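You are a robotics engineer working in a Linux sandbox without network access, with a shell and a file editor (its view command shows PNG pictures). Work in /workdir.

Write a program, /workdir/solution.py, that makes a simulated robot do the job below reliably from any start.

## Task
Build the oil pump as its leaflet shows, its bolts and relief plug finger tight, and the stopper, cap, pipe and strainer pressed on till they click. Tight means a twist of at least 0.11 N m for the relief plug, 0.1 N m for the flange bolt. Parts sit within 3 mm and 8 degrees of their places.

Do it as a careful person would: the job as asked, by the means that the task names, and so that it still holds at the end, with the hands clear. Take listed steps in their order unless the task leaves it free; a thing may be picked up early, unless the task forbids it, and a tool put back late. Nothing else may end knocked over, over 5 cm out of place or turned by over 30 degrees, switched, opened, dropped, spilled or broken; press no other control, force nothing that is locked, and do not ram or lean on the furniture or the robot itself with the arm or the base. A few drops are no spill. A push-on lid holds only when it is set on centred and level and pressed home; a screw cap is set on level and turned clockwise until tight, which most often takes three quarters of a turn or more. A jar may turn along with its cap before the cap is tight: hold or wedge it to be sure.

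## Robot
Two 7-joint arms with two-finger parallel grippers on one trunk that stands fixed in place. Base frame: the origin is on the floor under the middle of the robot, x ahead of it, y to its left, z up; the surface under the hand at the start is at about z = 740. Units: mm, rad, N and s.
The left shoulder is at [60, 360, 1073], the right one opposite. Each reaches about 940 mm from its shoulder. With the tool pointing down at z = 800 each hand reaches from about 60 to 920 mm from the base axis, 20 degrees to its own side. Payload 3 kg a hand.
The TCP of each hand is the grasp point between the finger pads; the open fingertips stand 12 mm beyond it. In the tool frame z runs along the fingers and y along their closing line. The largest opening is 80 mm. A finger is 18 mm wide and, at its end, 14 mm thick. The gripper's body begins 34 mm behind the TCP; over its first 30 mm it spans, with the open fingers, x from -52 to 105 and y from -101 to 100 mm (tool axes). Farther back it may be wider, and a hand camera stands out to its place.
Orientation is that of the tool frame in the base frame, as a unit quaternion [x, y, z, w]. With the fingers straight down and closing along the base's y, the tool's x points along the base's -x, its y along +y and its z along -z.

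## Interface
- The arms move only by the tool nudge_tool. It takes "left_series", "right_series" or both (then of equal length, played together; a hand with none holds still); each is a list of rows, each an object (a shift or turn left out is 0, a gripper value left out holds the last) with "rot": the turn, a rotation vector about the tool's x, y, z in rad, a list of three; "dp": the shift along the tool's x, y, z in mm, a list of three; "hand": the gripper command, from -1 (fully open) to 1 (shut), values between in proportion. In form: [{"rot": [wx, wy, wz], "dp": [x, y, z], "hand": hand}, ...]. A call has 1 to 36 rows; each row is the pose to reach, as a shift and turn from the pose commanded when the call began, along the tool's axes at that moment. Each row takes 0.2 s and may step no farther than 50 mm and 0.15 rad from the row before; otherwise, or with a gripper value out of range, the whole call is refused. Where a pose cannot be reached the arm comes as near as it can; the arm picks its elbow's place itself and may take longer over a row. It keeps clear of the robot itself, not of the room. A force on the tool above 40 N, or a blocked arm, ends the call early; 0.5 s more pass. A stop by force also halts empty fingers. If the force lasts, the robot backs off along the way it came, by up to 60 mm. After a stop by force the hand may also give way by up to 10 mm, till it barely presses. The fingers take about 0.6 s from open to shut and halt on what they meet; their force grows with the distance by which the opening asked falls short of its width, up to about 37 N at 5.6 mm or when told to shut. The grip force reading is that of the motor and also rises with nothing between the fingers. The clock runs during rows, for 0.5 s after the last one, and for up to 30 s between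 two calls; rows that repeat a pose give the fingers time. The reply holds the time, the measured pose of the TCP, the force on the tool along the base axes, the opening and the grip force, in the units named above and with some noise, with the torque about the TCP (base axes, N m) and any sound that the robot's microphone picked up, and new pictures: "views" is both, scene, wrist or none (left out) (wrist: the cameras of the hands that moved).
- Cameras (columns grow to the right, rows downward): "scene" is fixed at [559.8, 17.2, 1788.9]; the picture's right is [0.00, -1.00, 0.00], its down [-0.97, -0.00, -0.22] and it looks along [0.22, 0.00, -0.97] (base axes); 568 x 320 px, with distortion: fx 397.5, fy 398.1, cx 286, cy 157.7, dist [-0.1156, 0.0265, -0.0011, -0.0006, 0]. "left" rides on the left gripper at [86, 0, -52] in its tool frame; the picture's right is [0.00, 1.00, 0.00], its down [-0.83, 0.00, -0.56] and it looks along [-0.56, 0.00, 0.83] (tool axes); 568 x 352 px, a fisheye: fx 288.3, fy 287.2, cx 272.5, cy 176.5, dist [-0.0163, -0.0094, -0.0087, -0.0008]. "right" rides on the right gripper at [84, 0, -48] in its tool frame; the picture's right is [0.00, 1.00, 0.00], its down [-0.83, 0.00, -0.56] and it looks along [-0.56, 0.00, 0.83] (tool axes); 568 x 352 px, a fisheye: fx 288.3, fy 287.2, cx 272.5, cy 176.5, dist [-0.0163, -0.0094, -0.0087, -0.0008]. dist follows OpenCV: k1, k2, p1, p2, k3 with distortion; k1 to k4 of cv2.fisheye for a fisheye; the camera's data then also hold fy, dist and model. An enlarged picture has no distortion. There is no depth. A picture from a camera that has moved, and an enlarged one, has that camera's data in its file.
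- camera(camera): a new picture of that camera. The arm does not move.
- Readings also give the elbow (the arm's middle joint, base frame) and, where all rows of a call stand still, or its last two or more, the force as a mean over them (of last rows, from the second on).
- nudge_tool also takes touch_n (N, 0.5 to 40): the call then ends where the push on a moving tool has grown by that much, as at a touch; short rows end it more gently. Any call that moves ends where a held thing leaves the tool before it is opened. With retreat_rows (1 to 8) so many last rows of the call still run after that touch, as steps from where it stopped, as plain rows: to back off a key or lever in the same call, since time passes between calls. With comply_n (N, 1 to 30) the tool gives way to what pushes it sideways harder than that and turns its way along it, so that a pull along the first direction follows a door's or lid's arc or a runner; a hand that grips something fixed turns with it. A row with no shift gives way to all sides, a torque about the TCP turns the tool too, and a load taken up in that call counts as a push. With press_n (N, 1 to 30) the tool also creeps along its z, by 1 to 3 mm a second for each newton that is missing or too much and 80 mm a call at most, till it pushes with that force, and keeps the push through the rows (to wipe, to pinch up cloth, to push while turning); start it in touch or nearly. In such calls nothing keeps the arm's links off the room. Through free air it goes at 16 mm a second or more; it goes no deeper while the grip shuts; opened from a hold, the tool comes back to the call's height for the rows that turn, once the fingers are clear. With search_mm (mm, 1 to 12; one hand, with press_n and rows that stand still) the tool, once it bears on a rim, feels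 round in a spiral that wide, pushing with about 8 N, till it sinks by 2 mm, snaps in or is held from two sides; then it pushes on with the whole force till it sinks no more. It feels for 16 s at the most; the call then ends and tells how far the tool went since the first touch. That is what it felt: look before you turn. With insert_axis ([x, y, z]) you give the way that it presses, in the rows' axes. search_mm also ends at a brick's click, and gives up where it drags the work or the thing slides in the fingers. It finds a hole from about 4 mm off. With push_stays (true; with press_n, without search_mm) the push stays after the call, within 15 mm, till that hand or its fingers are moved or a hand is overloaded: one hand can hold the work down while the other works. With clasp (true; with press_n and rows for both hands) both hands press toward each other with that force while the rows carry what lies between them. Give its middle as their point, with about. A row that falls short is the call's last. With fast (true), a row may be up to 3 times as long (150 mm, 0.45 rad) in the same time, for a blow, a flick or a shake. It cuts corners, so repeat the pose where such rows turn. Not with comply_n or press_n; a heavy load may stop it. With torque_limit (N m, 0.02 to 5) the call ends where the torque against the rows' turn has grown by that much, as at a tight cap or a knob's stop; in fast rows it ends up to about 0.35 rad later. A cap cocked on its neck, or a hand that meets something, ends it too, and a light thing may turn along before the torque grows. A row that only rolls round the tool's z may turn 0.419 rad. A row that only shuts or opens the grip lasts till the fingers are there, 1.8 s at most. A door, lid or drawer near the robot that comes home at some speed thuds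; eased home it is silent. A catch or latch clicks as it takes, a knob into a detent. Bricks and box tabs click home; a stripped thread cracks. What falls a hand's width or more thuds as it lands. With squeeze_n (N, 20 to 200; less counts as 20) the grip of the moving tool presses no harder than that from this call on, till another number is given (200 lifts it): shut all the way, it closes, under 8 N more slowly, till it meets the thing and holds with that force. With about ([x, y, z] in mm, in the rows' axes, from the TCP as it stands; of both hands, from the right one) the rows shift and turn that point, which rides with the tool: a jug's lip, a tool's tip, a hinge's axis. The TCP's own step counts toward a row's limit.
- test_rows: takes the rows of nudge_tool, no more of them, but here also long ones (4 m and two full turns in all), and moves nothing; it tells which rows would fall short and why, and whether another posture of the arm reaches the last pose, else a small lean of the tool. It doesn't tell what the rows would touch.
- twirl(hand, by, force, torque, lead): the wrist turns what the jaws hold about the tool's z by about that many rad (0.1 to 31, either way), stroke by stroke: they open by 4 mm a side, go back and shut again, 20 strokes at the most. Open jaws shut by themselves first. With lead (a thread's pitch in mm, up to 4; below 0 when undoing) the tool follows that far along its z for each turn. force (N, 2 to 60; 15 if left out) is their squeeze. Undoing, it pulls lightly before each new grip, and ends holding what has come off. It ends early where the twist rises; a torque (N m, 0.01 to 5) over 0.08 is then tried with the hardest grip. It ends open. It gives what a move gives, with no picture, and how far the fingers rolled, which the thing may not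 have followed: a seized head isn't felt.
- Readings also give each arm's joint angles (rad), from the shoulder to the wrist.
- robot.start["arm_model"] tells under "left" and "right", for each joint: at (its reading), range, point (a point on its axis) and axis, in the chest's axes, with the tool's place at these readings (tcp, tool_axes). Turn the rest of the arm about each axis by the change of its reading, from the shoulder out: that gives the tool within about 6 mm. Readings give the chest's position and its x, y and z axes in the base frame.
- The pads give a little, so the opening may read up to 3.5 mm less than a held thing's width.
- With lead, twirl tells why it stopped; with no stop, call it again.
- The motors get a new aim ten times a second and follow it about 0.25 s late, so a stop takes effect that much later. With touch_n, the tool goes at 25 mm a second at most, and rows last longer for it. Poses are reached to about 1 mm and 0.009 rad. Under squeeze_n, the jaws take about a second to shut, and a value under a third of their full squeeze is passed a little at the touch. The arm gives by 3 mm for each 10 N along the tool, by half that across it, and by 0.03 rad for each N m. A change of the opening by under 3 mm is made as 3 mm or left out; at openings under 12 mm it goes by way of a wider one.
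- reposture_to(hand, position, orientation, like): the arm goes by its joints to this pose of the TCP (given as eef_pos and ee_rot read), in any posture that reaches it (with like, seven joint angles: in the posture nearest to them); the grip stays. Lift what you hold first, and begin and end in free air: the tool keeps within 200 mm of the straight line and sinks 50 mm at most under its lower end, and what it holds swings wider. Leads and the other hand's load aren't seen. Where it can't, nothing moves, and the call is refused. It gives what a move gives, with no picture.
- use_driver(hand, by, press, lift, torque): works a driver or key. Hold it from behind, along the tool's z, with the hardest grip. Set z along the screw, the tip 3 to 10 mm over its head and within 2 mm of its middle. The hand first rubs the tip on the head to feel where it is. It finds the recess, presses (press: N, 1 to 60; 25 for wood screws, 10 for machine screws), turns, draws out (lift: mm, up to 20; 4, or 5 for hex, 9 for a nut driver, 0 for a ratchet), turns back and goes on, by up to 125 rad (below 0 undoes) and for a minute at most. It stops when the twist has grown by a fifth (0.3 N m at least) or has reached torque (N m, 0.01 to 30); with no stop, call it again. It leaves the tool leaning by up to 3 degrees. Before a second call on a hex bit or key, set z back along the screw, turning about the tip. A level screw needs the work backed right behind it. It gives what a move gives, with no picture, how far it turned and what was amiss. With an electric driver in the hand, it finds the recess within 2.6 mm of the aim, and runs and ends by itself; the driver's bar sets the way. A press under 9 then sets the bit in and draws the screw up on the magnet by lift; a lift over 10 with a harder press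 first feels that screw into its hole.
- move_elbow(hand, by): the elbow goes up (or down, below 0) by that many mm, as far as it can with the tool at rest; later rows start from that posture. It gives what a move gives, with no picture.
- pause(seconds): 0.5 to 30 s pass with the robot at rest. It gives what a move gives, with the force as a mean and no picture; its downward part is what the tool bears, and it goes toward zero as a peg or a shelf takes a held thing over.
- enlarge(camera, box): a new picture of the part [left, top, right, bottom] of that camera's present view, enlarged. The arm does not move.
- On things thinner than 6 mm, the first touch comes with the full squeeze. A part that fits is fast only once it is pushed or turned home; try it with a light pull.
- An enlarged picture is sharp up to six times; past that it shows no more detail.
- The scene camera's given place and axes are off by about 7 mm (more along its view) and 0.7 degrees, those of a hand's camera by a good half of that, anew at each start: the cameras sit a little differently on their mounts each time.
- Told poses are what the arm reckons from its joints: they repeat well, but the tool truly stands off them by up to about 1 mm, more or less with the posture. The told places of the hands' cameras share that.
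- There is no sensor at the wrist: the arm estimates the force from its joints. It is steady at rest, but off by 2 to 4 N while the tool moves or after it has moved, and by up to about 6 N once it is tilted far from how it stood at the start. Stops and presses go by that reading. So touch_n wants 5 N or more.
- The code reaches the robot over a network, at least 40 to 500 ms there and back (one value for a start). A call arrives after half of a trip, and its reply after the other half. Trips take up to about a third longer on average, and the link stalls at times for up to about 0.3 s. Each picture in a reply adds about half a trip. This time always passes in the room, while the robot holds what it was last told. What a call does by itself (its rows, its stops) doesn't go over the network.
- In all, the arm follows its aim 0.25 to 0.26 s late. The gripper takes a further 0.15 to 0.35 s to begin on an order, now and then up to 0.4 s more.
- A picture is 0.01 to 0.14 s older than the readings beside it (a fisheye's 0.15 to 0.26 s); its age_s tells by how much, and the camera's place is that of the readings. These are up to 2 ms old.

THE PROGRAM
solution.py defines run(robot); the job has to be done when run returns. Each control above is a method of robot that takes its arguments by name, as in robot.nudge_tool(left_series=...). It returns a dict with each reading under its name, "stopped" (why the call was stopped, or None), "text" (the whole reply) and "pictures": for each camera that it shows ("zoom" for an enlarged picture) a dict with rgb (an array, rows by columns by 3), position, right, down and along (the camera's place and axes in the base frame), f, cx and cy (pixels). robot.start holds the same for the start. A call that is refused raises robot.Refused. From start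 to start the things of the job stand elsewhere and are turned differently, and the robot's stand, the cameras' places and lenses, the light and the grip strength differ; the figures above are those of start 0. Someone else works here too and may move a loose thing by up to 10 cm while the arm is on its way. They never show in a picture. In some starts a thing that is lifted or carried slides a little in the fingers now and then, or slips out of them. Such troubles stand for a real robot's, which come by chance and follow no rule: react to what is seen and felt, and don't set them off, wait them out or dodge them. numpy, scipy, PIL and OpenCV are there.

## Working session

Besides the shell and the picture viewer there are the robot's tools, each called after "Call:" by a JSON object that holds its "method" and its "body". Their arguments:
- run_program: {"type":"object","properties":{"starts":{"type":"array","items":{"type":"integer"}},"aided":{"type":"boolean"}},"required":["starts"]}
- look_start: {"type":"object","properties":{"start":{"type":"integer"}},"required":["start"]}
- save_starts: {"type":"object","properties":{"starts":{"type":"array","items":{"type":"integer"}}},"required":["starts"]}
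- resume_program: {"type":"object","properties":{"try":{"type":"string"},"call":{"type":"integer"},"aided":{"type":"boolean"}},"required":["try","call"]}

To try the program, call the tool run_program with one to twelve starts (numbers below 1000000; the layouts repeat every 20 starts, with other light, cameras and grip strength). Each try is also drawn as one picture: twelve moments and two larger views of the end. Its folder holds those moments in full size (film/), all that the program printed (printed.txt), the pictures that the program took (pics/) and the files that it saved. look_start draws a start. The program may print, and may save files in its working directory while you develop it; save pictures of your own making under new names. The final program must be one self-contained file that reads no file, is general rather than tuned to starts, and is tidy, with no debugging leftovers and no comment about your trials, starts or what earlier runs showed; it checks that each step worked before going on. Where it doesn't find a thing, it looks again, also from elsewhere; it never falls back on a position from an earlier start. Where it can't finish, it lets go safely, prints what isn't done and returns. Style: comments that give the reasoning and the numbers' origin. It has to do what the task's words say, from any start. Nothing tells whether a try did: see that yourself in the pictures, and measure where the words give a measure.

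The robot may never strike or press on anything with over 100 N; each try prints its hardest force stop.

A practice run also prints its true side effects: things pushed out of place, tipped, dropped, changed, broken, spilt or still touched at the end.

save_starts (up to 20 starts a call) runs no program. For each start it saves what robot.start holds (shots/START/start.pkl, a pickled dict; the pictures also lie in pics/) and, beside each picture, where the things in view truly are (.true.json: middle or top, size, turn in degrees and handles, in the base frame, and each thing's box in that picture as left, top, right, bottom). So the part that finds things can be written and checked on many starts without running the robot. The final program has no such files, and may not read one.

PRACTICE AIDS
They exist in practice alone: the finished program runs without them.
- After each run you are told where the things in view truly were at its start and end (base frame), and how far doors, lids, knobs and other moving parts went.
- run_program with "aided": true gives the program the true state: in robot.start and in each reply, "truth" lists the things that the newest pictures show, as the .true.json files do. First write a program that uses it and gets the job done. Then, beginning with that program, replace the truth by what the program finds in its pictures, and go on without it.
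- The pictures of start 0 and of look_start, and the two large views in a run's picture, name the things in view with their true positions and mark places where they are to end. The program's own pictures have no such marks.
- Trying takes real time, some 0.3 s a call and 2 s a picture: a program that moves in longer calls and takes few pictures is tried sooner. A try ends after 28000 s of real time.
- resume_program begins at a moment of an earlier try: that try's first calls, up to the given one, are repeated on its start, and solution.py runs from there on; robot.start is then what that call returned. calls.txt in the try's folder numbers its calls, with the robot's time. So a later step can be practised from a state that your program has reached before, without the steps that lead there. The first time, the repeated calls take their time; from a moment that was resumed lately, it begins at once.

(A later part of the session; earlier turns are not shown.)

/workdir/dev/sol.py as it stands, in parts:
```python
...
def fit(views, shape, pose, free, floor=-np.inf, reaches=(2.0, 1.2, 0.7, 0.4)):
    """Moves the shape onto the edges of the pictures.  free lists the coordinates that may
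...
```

Call:
{"method": "run_program", "body": {"starts": [26,27,28,29,30,31,32,33,34,36], "aided": true}}

```text
start 26: the program ran to its end; ended at 752 s after 542 calls; force stops 4, the hardest at 44 N; side effects: none; picture: runs/018_start26/film.png
truly, at the start (base frame, mm): long shafted gear middle [835.0, 239.0, 802.0], turned -90.0 degrees; short shafted gear middle [835.0, 317.0, 782.0], turned -90.0 degrees; dowel pin middle [775.0, 344.0, 770.0], turned -90.0 degrees; dowel pin middle [720.0, 344.0, 770.0], turned -90.0 degrees; relief plunger middle [775.0, 240.0, 771.0], turned -90.0 degrees; relief spring middle [775.0, 292.0, 771.0], turned -90.0 degrees; pump gasket middle [695.0, -168.0, 761.0], turned -90.0 degrees; pump cover middle [835.0, -168.0, 765.0], turned -90.0 degrees; shaft collar middle [850.0, -272.0, 757.0], turned -90.0 degrees; drive sprocket middle [780.0, -295.0, 757.0], turned -90.0 degrees; relief plug middle [775.0, 395.0, 770.0], turned -90.0 degrees; flange bolt middle [720.0, 240.0, 773.0], turned -90.0 degrees; flange bolt middle [720.0, 292.0, 773.0], turned -90.0 degrees; flange bolt middle [668.0, 240.0, 773.0], turned -90.0 degrees; flange bolt middle [668.0, 292.0, 773.0], turned -90.0 degrees; outlet stopper middle [720.0, 395.0, 768.0], turned -90.0 degrees
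truly, at the end (base frame, mm): long shafted gear middle [781.0, 67.0, 816.0], turned -91.0 degrees; short shafted gear middle [781.0, 31.0, 796.0], turned -91.0 degrees; dowel pin middle [781.0, -1.0, 805.0], turned -120.0 degrees; dowel pin middle [781.0, 101.0, 804.0], turned -31.0 degrees; relief plunger middle [780.0, -46.0, 781.0], turned -138.0 degrees; relief spring middle [780.0, -47.0, 803.0], turned -87.0 degrees; pump gasket middle [780.0, 50.0, 803.0], turned -90.0 degrees; pump cover middle [781.0, 50.0, 817.0], turned -90.0 degrees; shaft collar middle [781.0, 68.0, 835.0], turned -71.0 degrees; drive sprocket middle [781.0, 68.0, 845.0], turned -90.0 degrees; relief plug middle [780.0, -46.0, 832.0], turned -166.0 degrees; flange bolt middle [751.0, 98.0, 816.0], turned -155.0 degrees; flange bolt middle [810.0, 2.0, 816.0], turned -155.0 degrees; flange bolt middle [811.0, 98.0, 816.0], turned -135.0 degrees; flange bolt middle [750.0, 2.0, 816.0], turned -155.0 degrees; outlet stopper middle [819.0, 50.0, 823.0], turned -110.0 degrees

start 27: the program ran to its end; ended at 855 s after 545 calls; force stops 4, the hardest at 44 N; side effects: none; picture: runs/018_start27/film.png
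truly, at the start (base frame, mm): long shafted gear middle [835.0, 239.0, 802.0], turned -90.0 degrees; short shafted gear middle [835.0, 317.0, 782.0], turned -90.0 degrees; dowel pin middle [775.0, 344.0, 770.0], turned -90.0 degrees; dowel pin middle [720.0, 344.0, 770.0], turned -90.0 degrees; relief plunger middle [775.0, 240.0, 771.0], turned -90.0 degrees; relief spring middle [775.0, 292.0, 771.0], turned -90.0 degrees; pump gasket middle [695.0, -168.0, 761.0], turned -90.0 degrees; pump cover middle [835.0, -168.0, 765.0], turned -90.0 degrees; shaft collar middle [850.0, -272.0, 757.0], turned -90.0 degrees; drive sprocket middle [780.0, -295.0, 757.0], turned -90.0 degrees; relief plug middle [775.0, 395.0, 770.0], turned -90.0 degrees; flange bolt middle [720.0, 240.0, 773.0], turned -90.0 degrees; flange bolt middle [720.0, 292.0, 773.0], turned -90.0 degrees; flange bolt middle [668.0, 240.0, 773.0], turned -90.0 degrees; flange bolt middle [668.0, 292.0, 773.0], turned -90.0 degrees; outlet stopper middle [720.0, 395.0, 768.0], turned -90.0 degrees
truly, at the end (base frame, mm): long shafted gear middle [781.0, 67.0, 816.0], turned -92.0 degrees; short shafted gear middle [781.0, 31.0, 796.0], turned -90.0 degrees; dowel pin middle [780.0, -2.0, 804.0], turned -120.0 degrees; dowel pin middle [781.0, 100.0, 805.0], turned -30.0 degrees; relief plunger middle [781.0, -47.0, 781.0], turned -127.0 degrees; relief spring middle [780.0, -46.0, 803.0], turned -94.0 degrees; pump gasket middle [780.0, 49.0, 803.0], turned -90.0 degrees; pump cover middle [781.0, 49.0, 817.0], turned -90.0 degrees; shaft collar middle [781.0, 67.0, 835.0], turned -71.0 degrees; drive sprocket middle [781.0, 67.0, 845.0], turned -90.0 degrees; relief plug middle [780.0, -47.0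, 832.0], turned -165.0 degrees; flange bolt middle [751.0, 97.0, 816.0], turned -155.0 degrees; flange bolt middle [811.0, 1.0, 816.0], turned -152.0 degrees; flange bolt middle [811.0, 97.0, 816.0], turned -135.0 degrees; flange bolt middle [751.0, 1.0, 816.0], turned -154.0 degrees; outlet stopper middle [819.0, 49.0, 823.0], turned -110.0 degrees

start 28: the program ran to its end; ended at 671 s after 545 calls; force stops 4, the hardest at 44 N; side effects: none; picture: runs/018_start28/film.png
truly, at the start (base frame, mm): long shafted gear middle [835.0, 239.0, 802.0], turned -90.0 degrees; short shafted gear middle [835.0, 317.0, 782.0], turned -90.0 degrees; dowel pin middle [775.0, 344.0, 770.0], turned -90.0 degrees; dowel pin middle [720.0, 344.0, 770.0], turned -90.0 degrees; relief plunger middle [775.0, 240.0, 771.0], turned -90.0 degrees; relief spring middle [775.0, 292.0, 771.0], turned -90.0 degrees; pump gasket middle [695.0, -168.0, 761.0], turned -90.0 degrees; pump cover middle [835.0, -168.0, 765.0], turned -90.0 degrees; shaft collar middle [850.0, -272.0, 757.0], turned -90.0 degrees; drive sprocket middle [780.0, -295.0, 757.0], turned -90.0 degrees; relief plug middle [775.0, 395.0, 770.0], turned -90.0 degrees; flange bolt middle [720.0, 240.0, 773.0], turned -90.0 degrees; flange bolt middle [720.0, 292.0, 773.0], turned -90.0 degrees; flange bolt middle [668.0, 240.0, 773.0], turned -90.0 degrees; flange bolt middle [668.0, 292.0, 773.0], turned -90.0 degrees; outlet stopper middle [720.0, 395.0, 768.0], turned -90.0 degrees
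truly, at the end (base frame, mm): long shafted gear middle [781.0, 67.0, 816.0], turned -90.0 degrees; short shafted gear middle [721.0, 171.0, 773.0], turned -88.0 degrees; dowel pin middle [780.0, -1.0, 807.0], turned -125.0 degrees; dowel pin middle [781.0, 101.0, 806.0], turned -31.0 degrees; relief plunger middle [780.0, -46.0, 781.0], turned -140.0 degrees; relief spring middle [780.0, -47.0, 803.0], turned -90.0 degrees; pump gasket middle [781.0, 50.0, 803.0], turned -90.0 degrees; pump cover middle [781.0, 50.0, 817.0], turned -90.0 degrees; shaft collar middle [780.0, 68.0, 835.0], turned -70.0 degrees; drive sprocket middle [781.0, 68.0, 845.0], turned -90.0 degrees; relief plug middle [780.0, -46.0, 832.0], turned -165.0 degrees; flange bolt middle [751.0, 98.0, 816.0], turned -156.0 degrees; flange bolt middle [810.0, 1.0, 816.0], turned -155.0 degrees; flange bolt middle [811.0, 97.0, 816.0], turned -135.0 degrees; flange bolt middle [750.0, 2.0, 816.0], turned -155.0 degrees; outlet stopper middle [819.0, 50.0, 823.0], turned -110.0 degrees

start 29: the program ran to its end; ended at 709 s after 561 calls; force stops 4, the hardest at 44 N; side effects: none; picture: runs/018_start29/film.png
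truly, at the start (base frame, mm): long shafted gear middle [835.0, 240.0, 802.0], turned -90.0 degrees; short shafted gear middle [835.0, 318.0, 782.0], turned -90.0 degrees; dowel pin middle [775.0, 344.0, 770.0], turned -90.0 degrees; dowel pin middle [720.0, 344.0, 770.0], turned -90.0 degrees; relief plunger middle [775.0, 240.0, 771.0], turned -90.0 degrees; relief spring middle [775.0, 292.0, 771.0], turned -90.0 degrees; pump gasket middle [695.0, -168.0, 761.0], turned -90.0 degrees; pump cover middle [835.0, -168.0, 765.0], turned -90.0 degrees; shaft collar middle [850.0, -272.0, 757.0], turned -90.0 degrees; drive sprocket middle [780.0, -295.0, 757.0], turned -90.0 degrees; relief plug middle [775.0, 395.0, 770.0], turned -90.0 degrees; flange bolt middle [720.0, 240.0, 773.0], turned -90.0 degrees; flange bolt middle [720.0, 292.0, 773.0], turned -90.0 degrees; flange bolt middle [668.0, 240.0, 773.0], turned -90.0 degrees; flange bolt middle [668.0, 292.0, 773.0], turned -90.0 degrees; outlet stopper middle [720.0, 395.0, 768.0], turned -90.0 degrees
truly, at the end (base frame, mm): long shafted gear middle [780.0, 68.0, 816.0], turned -91.0 degrees; short shafted gear middle [781.0, 32.0, 796.0], turned -89.0 degrees; dowel pin middle [781.0, -2.0, 804.0], turned -119.0 degrees; dowel pin middle [781.0, 101.0, 805.0], turned -32.0 degrees; relief plunger middle [780.0, -46.0, 781.0], turned -140.0 degrees; relief spring middle [781.0, -46.0, 803.0], turned -90.0 degrees; pump gasket middle [780.0, 49.0, 810.0], turned -90.0 degrees; pump cover middle [780.0, 51.0, 824.0], turned -90.0 degrees; shaft collar middle [781.0, 70.0, 841.0], turned -70.0 degrees; drive sprocket middle [780.0, 70.0, 851.0], turned -90.0 degrees; relief plug middle [780.0, -46.0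, 832.0], turned -165.0 degrees; flange bolt middle [751.0, 98.0, 816.0], turned -137.0 degrees; flange bolt middle [810.0, 3.0, 820.0], turned -154.0 degrees; flange bolt middle [811.0, 98.0, 816.0], turned -135.0 degrees; flange bolt middle [750.0, 3.0, 820.0], turned -156.0 degrees; outlet stopper middle [818.0, 52.0, 831.0], turned -111.0 degrees

start 30: the program ran to its end; ended at 795 s after 548 calls; force stops 4, the hardest at 45 N; side effects: none; picture: runs/018_start30/film.png
truly, at the start (base frame, mm): long shafted gear middle [835.0, 240.0, 802.0], turned -90.0 degrees; short shafted gear middle [835.0, 318.0, 782.0], turned -90.0 degrees; dowel pin middle [775.0, 344.0, 770.0], turned -90.0 degrees; dowel pin middle [720.0, 344.0, 770.0], turned -90.0 degrees; relief plunger middle [775.0, 240.0, 771.0], turned -90.0 degrees; relief spring middle [775.0, 292.0, 771.0], turned -90.0 degrees; pump gasket middle [695.0, -168.0, 761.0], turned -90.0 degrees; pump cover middle [835.0, -168.0, 765.0], turned -90.0 degrees; shaft collar middle [850.0, -272.0, 757.0], turned -90.0 degrees; drive sprocket middle [780.0, -295.0, 757.0], turned -90.0 degrees; relief plug middle [775.0, 395.0, 770.0], turned -90.0 degrees; flange bolt middle [720.0, 240.0, 773.0], turned -90.0 degrees; flange bolt middle [720.0, 292.0, 773.0], turned -90.0 degrees; flange bolt middle [668.0, 240.0, 773.0], turned -90.0 degrees; flange bolt middle [668.0, 292.0, 773.0], turned -90.0 degrees; outlet stopper middle [720.0, 395.0, 768.0], turned -90.0 degrees
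truly, at the end (base frame, mm): long shafted gear middle [835.0, 239.0, 802.0], turned -90.0 degrees; short shafted gear middle [781.0, 31.0, 796.0], turned -87.0 degrees; dowel pin middle [781.0, -1.0, 807.0], turned -121.0 degrees; dowel pin middle [781.0, 101.0, 805.0], turned -30.0 degrees; relief plunger middle [781.0, -46.0, 781.0], turned -134.0 degrees; relief spring middle [781.0, -47.0, 803.0], turned -100.0 degrees; pump gasket middle [781.0, 50.0, 803.0], turned -90.0 degrees; pump cover middle [781.0, 50.0, 817.0], turned -90.0 degrees; shaft collar middle [781.0, 69.0, 835.0], turned -71.0 degrees; drive sprocket middle [784.0, 67.0, 845.0], turned -91.0 degrees; relief plug middle [781.0, -46.0, 832.0], turned -165.0 degrees; flange bolt middle [751.0, 98.0, 816.0], turned -155.0 degrees; flange bolt middle [811.0, 2.0, 816.0], turned -156.0 degrees; flange bolt middle [811.0, 98.0, 816.0], turned -135.0 degrees; flange bolt middle [751.0, 2.0, 816.0], turned -154.0 degrees; outlet stopper middle [819.0, 50.0, 823.0], turned -110.0 degrees

start 31: the program ran to its end; ended at 761 s after 553 calls; force stops 5, the hardest at 61 N; side effects: none; picture: runs/018_start31/film.png
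truly, at the start (base frame, mm): long shafted gear middle [835.0, 239.0, 802.0], turned -90.0 degrees; short shafted gear middle [835.0, 317.0, 782.0], turned -90.0 degrees; dowel pin middle [775.0, 344.0, 770.0], turned -90.0 degrees; dowel pin middle [720.0, 344.0, 770.0], turned -90.0 degrees; relief plunger middle [775.0, 240.0, 771.0], turned -90.0 degrees; relief spring middle [775.0, 292.0, 771.0], turned -90.0 degrees; pump gasket middle [695.0, -168.0, 761.0], turned -90.0 degrees; pump cover middle [835.0, -168.0, 765.0], turned -90.0 degrees; shaft collar middle [850.0, -272.0, 757.0], turned -90.0 degrees; drive sprocket middle [780.0, -295.0, 757.0], turned -90.0 degrees; relief plug middle [775.0, 395.0, 770.0], turned -90.0 degrees; flange bolt middle [720.0, 240.0, 773.0], turned -90.0 degrees; flange bolt middle [720.0, 292.0, 773.0], turned -90.0 degrees; flange bolt middle [668.0, 240.0, 773.0], turned -90.0 degrees; flange bolt middle [668.0, 292.0, 773.0], turned -90.0 degrees; outlet stopper middle [720.0, 395.0, 768.0], turned -90.0 degrees
truly, at the end (base frame, mm): long shafted gear middle [781.0, 67.0, 816.0], turned -90.0 degrees; short shafted gear middle [781.0, 31.0, 796.0], turned -93.0 degrees; dowel pin middle [781.0, -1.0, 803.0], turned -124.0 degrees; dowel pin middle [781.0, 101.0, 805.0], turned -29.0 degrees; relief plunger middle [780.0, -46.0, 781.0], turned -137.0 degrees; relief spring middle [780.0, -47.0, 803.0], turned -96.0 degrees; pump gasket middle [781.0, 50.0, 803.0], turned -90.0 degrees; pump cover middle [781.0, 50.0, 817.0], turned -90.0 degrees; shaft collar middle [781.0, 68.0, 835.0], turned -70.0 degrees; drive sprocket middle [781.0, 68.0, 845.0], turned -91.0 degrees; relief plug middle [781.0, -46.0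, 832.0], turned -165.0 degrees; flange bolt middle [751.0, 98.0, 816.0], turned -155.0 degrees; flange bolt middle [811.0, 2.0, 816.0], turned -155.0 degrees; flange bolt middle [811.0, 98.0, 816.0], turned -134.0 degrees; flange bolt middle [751.0, 2.0, 816.0], turned -155.0 degrees; outlet stopper middle [819.0, 50.0, 823.0], turned -107.0 degrees

start 32: the program ran to its end; ended at 786 s after 548 calls; force stops 4, the hardest at 44 N; side effects: none; picture: runs/018_start32/film.png
truly, at the start (base frame, mm): long shafted gear middle [835.0, 239.0, 802.0], turned -90.0 degrees; short shafted gear middle [835.0, 317.0, 782.0], turned -90.0 degrees; dowel pin middle [775.0, 344.0, 770.0], turned -90.0 degrees; dowel pin middle [720.0, 344.0, 770.0], turned -90.0 degrees; relief plunger middle [775.0, 240.0, 771.0], turned -90.0 degrees; relief spring middle [775.0, 292.0, 771.0], turned -90.0 degrees; pump gasket middle [695.0, -168.0, 761.0], turned -90.0 degrees; pump cover middle [835.0, -168.0, 765.0], turned -90.0 degrees; shaft collar middle [850.0, -272.0, 757.0], turned -90.0 degrees; drive sprocket middle [780.0, -295.0, 757.0], turned -90.0 degrees; relief plug middle [775.0, 395.0, 770.0], turned -90.0 degrees; flange bolt middle [720.0, 240.0, 773.0], turned -90.0 degrees; flange bolt middle [720.0, 292.0, 773.0], turned -90.0 degrees; flange bolt middle [668.0, 240.0, 773.0], turned -90.0 degrees; flange bolt middle [668.0, 292.0, 773.0], turned -90.0 degrees; outlet stopper middle [720.0, 395.0, 768.0], turned -90.0 degrees
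truly, at the end (base frame, mm): long shafted gear middle [781.0, 67.0, 816.0], turned -90.0 degrees; short shafted gear middle [781.0, 31.0, 796.0], turned -90.0 degrees; dowel pin middle [781.0, -1.0, 807.0], turned -121.0 degrees; dowel pin middle [781.0, 101.0, 806.0], turned -29.0 degrees; relief plunger middle [780.0, -46.0, 781.0], turned -132.0 degrees; relief spring middle [781.0, -46.0, 803.0], turned -87.0 degrees; pump gasket middle [780.0, 50.0, 803.0], turned -90.0 degrees; pump cover middle [781.0, 50.0, 817.0], turned -90.0 degrees; shaft collar middle [781.0, 68.0, 835.0], turned -70.0 degrees; drive sprocket middle [781.0, 68.0, 845.0], turned -90.0 degrees; relief plug middle [781.0, -46.0, 832.0], turned -165.0 degrees; flange bolt middle [751.0, 98.0, 816.0], turned -155.0 degrees; flange bolt middle [811.0, 2.0, 816.0], turned -155.0 degrees; flange bolt middle [811.0, 98.0, 816.0], turned -135.0 degrees; flange bolt middle [751.0, 2.0, 816.0], turned -155.0 degrees; outlet stopper middle [819.0, 50.0, 823.0], turned -105.0 degrees

start 33: the program ran to its end; ended at 814 s after 546 calls; force stops 4, the hardest at 44 N; side effects: none; picture: runs/018_start33/film.png
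truly, at the start (base frame, mm): long shafted gear middle [835.0, 239.0, 802.0], turned -90.0 degrees; short shafted gear middle [835.0, 317.0, 782.0], turned -90.0 degrees; dowel pin middle [775.0, 344.0, 770.0], turned -90.0 degrees; dowel pin middle [720.0, 344.0, 770.0], turned -90.0 degrees; relief plunger middle [775.0, 240.0, 771.0], turned -90.0 degrees; relief spring middle [775.0, 292.0, 771.0], turned -90.0 degrees; pump gasket middle [695.0, -168.0, 761.0], turned -90.0 degrees; pump cover middle [835.0, -168.0, 765.0], turned -90.0 degrees; shaft collar middle [850.0, -272.0, 757.0], turned -90.0 degrees; drive sprocket middle [780.0, -295.0, 757.0], turned -90.0 degrees; relief plug middle [775.0, 395.0, 770.0], turned -90.0 degrees; flange bolt middle [720.0, 240.0, 773.0], turned -90.0 degrees; flange bolt middle [720.0, 292.0, 773.0], turned -90.0 degrees; flange bolt middle [668.0, 240.0, 773.0], turned -90.0 degrees; flange bolt middle [668.0, 292.0, 773.0], turned -90.0 degrees; outlet stopper middle [720.0, 395.0, 768.0], turned -90.0 degrees
truly, at the end (base frame, mm): long shafted gear middle [781.0, 67.0, 816.0], turned -91.0 degrees; dowel pin middle [781.0, 101.0, 805.0], turned -30.0 degrees; pump gasket middle [781.0, 50.0, 803.0], turned -90.0 degrees; pump cover middle [781.0, 50.0, 817.0], turned -90.0 degrees; shaft collar middle [781.0, 68.0, 835.0], turned -70.0 degrees; drive sprocket middle [781.0, 68.0, 845.0], turned -91.0 degrees; relief plug middle [781.0, -46.0, 832.0], turned -165.0 degrees; flange bolt middle [725.0, 215.0, 784.0], turned -93.0 degrees; flange bolt middle [811.0, 2.0, 816.0], turned -154.0 degrees; flange bolt middle [811.0, 98.0, 816.0], turned -132.0 degrees; flange bolt middle [751.0, 2.0, 816.0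], turned -155.0 degrees; outlet stopper middle [819.0, 50.0, 823.0], turned -111.0 degrees; retaining cap middle [781.0, 68.0, 858.0], turned -75.0 degrees; pick-up pipe middle [743.0, 50.0, 843.0], turned -110.0 degrees; oil strainer middle [743.0, 50.0, 881.0], turned -72.0 degrees; green kit board middle [750.0, 50.0, 753.0], turned -90.0 degrees

start 34: the program ran to its end; ended at 768 s after 507 calls; force stops 4, the hardest at 43 N; side effects: none; picture: runs/018_start34/film.png
truly, at the start (base frame, mm): long shafted gear middle [835.0, 239.0, 802.0], turned -90.0 degrees; short shafted gear middle [835.0, 317.0, 782.0], turned -90.0 degrees; dowel pin middle [775.0, 344.0, 770.0], turned -90.0 degrees; dowel pin middle [720.0, 344.0, 770.0], turned -90.0 degrees; relief plunger middle [775.0, 240.0, 771.0], turned -90.0 degrees; relief spring middle [775.0, 292.0, 771.0], turned -90.0 degrees; pump gasket middle [695.0, -168.0, 761.0], turned -90.0 degrees; pump cover middle [835.0, -168.0, 765.0], turned -90.0 degrees; shaft collar middle [850.0, -272.0, 757.0], turned -90.0 degrees; drive sprocket middle [780.0, -295.0, 757.0], turned -90.0 degrees; relief plug middle [775.0, 395.0, 770.0], turned -90.0 degrees; flange bolt middle [720.0, 240.0, 773.0], turned -90.0 degrees; flange bolt middle [720.0, 292.0, 773.0], turned -90.0 degrees; flange bolt middle [668.0, 240.0, 773.0], turned -90.0 degrees; flange bolt middle [668.0, 292.0, 773.0], turned -90.0 degrees; outlet stopper middle [720.0, 395.0, 768.0], turned -90.0 degrees
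truly, at the end (base frame, mm): long shafted gear middle [781.0, 67.0, 816.0], turned -88.0 degrees; short shafted gear middle [835.0, 318.0, 782.0], turned -93.0 degrees; dowel pin middle [781.0, -1.0, 806.0], turned -126.0 degrees; dowel pin middle [777.0, 113.0, 772.0], turned -30.0 degrees; relief plunger middle [776.0, 244.0, 772.0], turned -90.0 degrees; relief spring middle [781.0, -46.0, 781.0], turned -101.0 degrees; pump gasket middle [781.0, 50.0, 803.0], turned -90.0 degrees; pump cover middle [781.0, 50.0, 817.0], turned -90.0 degrees; shaft collar middle [781.0, 68.0, 835.0], turned -69.0 degrees; drive sprocket middle [839.0, -245.0, 757.0], turned -86.0 degrees; relief plug middle [780.0, -46.0, 832.0], turned -164.0 degrees; flange bolt middle [751.0, 98.0, 816.0], turned -155.0 degrees; flange bolt middle [810.0, 2.0, 816.0], turned -155.0 degrees; flange bolt middle [811.0, 98.0, 816.0], turned -136.0 degrees; flange bolt middle [750.0, 2.0, 816.0], turned -155.0 degrees; outlet stopper middle [819.0, 49.0, 823.0], turned -110.0 degrees

start 36: the program ran to its end; ended at 926 s after 557 calls; force stops 4, the hardest at 43 N; side effects: none; picture: runs/018_start36/film.png
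truly, at the start (base frame, mm): long shafted gear middle [835.0, 239.0, 802.0], turned -90.0 degrees; short shafted gear middle [835.0, 317.0, 782.0], turned -90.0 degrees; dowel pin middle [775.0, 344.0, 770.0], turned -90.0 degrees; dowel pin middle [720.0, 344.0, 770.0], turned -90.0 degrees; relief plunger middle [775.0, 240.0, 771.0], turned -90.0 degrees; relief spring middle [775.0, 292.0, 771.0], turned -90.0 degrees; pump gasket middle [695.0, -168.0, 761.0], turned -90.0 degrees; pump cover middle [835.0, -168.0, 765.0], turned -90.0 degrees; shaft collar middle [850.0, -272.0, 757.0], turned -90.0 degrees; drive sprocket middle [780.0, -295.0, 757.0], turned -90.0 degrees; relief plug middle [775.0, 395.0, 770.0], turned -90.0 degrees; flange bolt middle [720.0, 240.0, 773.0], turned -90.0 degrees; flange bolt middle [720.0, 292.0, 773.0], turned -90.0 degrees; flange bolt middle [668.0, 240.0, 773.0], turned -90.0 degrees; flange bolt middle [668.0, 292.0, 773.0], turned -90.0 degrees; outlet stopper middle [720.0, 395.0, 768.0], turned -90.0 degrees
truly, at the end (base frame, mm): long shafted gear middle [781.0, 67.0, 816.0], turned -90.0 degrees; short shafted gear middle [781.0, 31.0, 796.0], turned -90.0 degrees; dowel pin middle [781.0, -1.0, 806.0], turned -126.0 degrees; dowel pin middle [781.0, 101.0, 805.0], turned -30.0 degrees; relief plunger middle [781.0, -46.0, 781.0], turned -139.0 degrees; relief spring middle [780.0, -46.0, 803.0], turned -100.0 degrees; pump gasket middle [781.0, 50.0, 803.0], turned -90.0 degrees; pump cover middle [781.0, 50.0, 817.0], turned -90.0 degrees; shaft collar middle [781.0, 68.0, 835.0], turned -70.0 degrees; drive sprocket middle [781.0, 68.0, 845.0], turned -93.0 degrees; relief plug middle [781.0,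 -46.0, 832.0], turned -165.0 degrees; flange bolt middle [751.0, 98.0, 816.0], turned -155.0 degrees; flange bolt middle [811.0, 2.0, 816.0], turned -155.0 degrees; flange bolt middle [811.0, 98.0, 816.0], turned -135.0 degrees; flange bolt middle [751.0, 2.0, 816.0], turned -155.0 degrees; outlet stopper middle [819.0, 50.0, 823.0], turned -109.0 degrees
```

```bash
cd /workdir; for d in runs/018*; do echo "== $d $(tail -1 $d/out.txt | cut -c1-20)"; grep -e DROPPED -e FAILED -e MOVED -e carry $d/out.txt | cut -c1-230 | sed 's/stopped in row/row/'; done; grep -h "heard" runs/018*/texts.txt | sort | uniq -c
```

```text
== runs/018_start26 [540 2433s] state st
== runs/018_start27 [543 2601s] state st
== runs/018_start28 [543 2331s] state st
[58 132s]   carry row 9 (~ the held thing left the too
[58 132s]   DROPPED short [795.5 118.9 906.5] 0.0 heard: thud
[62 139s]   DROPPED truth [([804.0, 159.0, 778.0], 0, -99.0)]
== runs/018_start29 [559 2033s] state st
== runs/018_start30 [546 2529s] state st
[83 206s]   carry row 2 (~ the held thing left the too
[83 206s]   DROPPED long [833.3 240.7 893.2] 0.0 row 2 (~ the held thing left the too
[87 211s]   DROPPED truth [([835.0, 239.0, 802.0], 0, -90.0)]
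== runs/018_start31 [551 2477s] state st
== runs/018_start32 [546 2591s] state st
== runs/018_start33 [544 2408s] state st
[294 895s]   carry row 3 (~ the held thing left the too
[294 895s]   DROPPED bolt1 [733.1 178.8 865.9] 0.0 row 3 (~ the held thing left the too
[298 902s]   DROPPED truth [([725.0, 215.0, 784.0], 0, -93.0), ([720.0, 292.0, 773.0], 0, -90.0), ([668.0, 240.0, 773.0], 0, -90.0), ([668.0, 292.0, 773.0], 0, -90.0)]
== runs/018_start34 [505 2560s] state st
[54 129s]   DROPPED short [835.4 319.3 829.2] 0.0 row 3 (~ the held thing left the too
[58 136s]   DROPPED truth [([835.0, 318.0, 782.0], 0, -93.0)]
[127 335s]   carry row 11 ~ the held thing left the too
[127 335s]   DROPPED dowel2 [779.5 101.1 837.7] 0.0 row 11 ~ the held thing left the too
[131 341s]   DROPPED truth [([781.0, -2.0, 806.0], 6, -126.0), ([777.0, 113.0, 772.0], 0, -30.0)]
[140 364s]   DROPPED plunger [775.7 239.9 813.6] 0.0 row 3 (~ the held thing left the too
[144 370s]   DROPPED truth [([775.0, 244.0, 772.0], 67, -90.0)]
[406 1746s]   DROPPED sprocket [ 779.8 -295.5  792.3] 0.0 stops so far: 1, the hardest at 43 N
[410 1750s]   DROPPED truth [([839.0, -245.0, 757.0], 0, -86.0)]
== runs/018_start36 [555 2958s] state st
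     36 heard: snap
      4 heard: thud
```

```bash
cd /workdir; python3 - <<'E'
import re,glob,ast
for d in sorted(glob.glob('runs/018*')):
    out=[]; name=None
    for l in open(d+'/out.txt'):
        m=re.match(r'\[\d+ \d+s\] (\w+) plan',l)
        if m: name=m.group(1); k=0
        m=re.search(r"in hand \[(.*?)\] (\S+) (\S+) (\S+) \('true-', (\[.*?\]), (\d+)",l)
        if m:
            k+=1; t=ast.literal_eval(m.group(5))
            if k==1: t1=t
            if max(abs(x) for x in t)>2.0 or int(m.group(6))>2: out.append(f"{name}#{k} true{t} tilt{m.group(6)} fit[{' '.join(m.group(1).split()[:2])}] s{m.group(3)} gap{m.group(4)}")
    print(d[-2:], *out, sep='\n   ')
E
```

```text
26
   dowel1#1 true[0.3, 0.7, 2.6] tilt0 fit[2.21 -0.09] s0.55 gap6.8
   dowel1#2 true[0.5, 0.5, 2.9] tilt0 fit[1.42 0.49] s0.52 gap6.8
   spring#1 true[1.4, 0.7, 2.4] tilt1 fit[0.97 0.11] s0.45 gap11.3
27
28
29
30
31
32
   long#2 true[0.3, -1.2, -2.1] tilt0 fit[-0.15 0.22] s0.71 gap12.1
   plug#1 true[-0.4, -0.2, -2.2] tilt0 fit[0.34 -0.05] s0.73 gap18.3
   plug#2 true[0.2, -0.1, -2.2] tilt1 fit[-0.84 -0.18] s0.54 gap18.3
   bolt4#1 true[0.2, -0.6, -2.2] tilt1 fit[0.02 -0.34] s0.59 gap11.9
33
34
   plug#2 true[0.3, -0.8, -3.5] tilt2 fit[-2.08 -0.31] s0.49 gap18.1
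   bolt4#2 true[-0.8, -0.4, -2.1] tilt1 fit[-0.87 -0.12] s0.62 gap12.1
   stopper#2 true[-0.9, -0.1, -3.9] tilt0 fit[-5.52 1.25] s0.23 gap16.4
36
```

```bash
cd /workdir && ls && ls dev dev/src runs && wc -l dev/src/*.py dev/*.py
```

```text
dev
m0.png
m1.png
pics
runs
shots
solution.py
start0
dev:
ba.py
base0.py
build.sh
cal5.pkl
dbg.py
geo.py
mont.py
pics.py
sol.py
src
t1.py
t2.py
t3.py
t4.py
t5.py
t6.py
t7.py
x_collect.py
x_lib.py
x_mech.py
x_run.py

dev/src:
a_head.py
b_shapes.py
c_vision.py
d_arm.py
e_calib.py

runs:
002_start0
003_start0
004_start0
005_start0
006_start15
007_start15
008_start0
009_start0
010_start2
011_start2
012_start2
013_start2
014_start2
015_start2
016_start21
016_start35
016_start47
017_start22
017_start23
017_start24
017_start25
018_start26
018_start27
018_start28
018_start29
018_start30
018_start31
018_start32
018_start33
018_start34
018_start36
    61 dev/src/a_head.py
   157 dev/src/b_shapes.py
   162 dev/src/c_vision.py
   152 dev/src/d_arm.py
    56 dev/src/e_calib.py
    21 dev/ba.py
    40 dev/base0.py
    33 dev/dbg.py
    12 dev/geo.py
    14 dev/mont.py
    18 dev/pics.py
   621 dev/sol.py
     5 dev/t1.py
    68 dev/t2.py
    22 dev/t3.py
    14 dev/t4.py
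    20 dev/t5.py
    18 dev/t6.py
    10 dev/t7.py
    26 dev/x_collect.py
   260 dev/x_lib.py
   174 dev/x_mech.py
    44 dev/x_run.py
  2008 total
```

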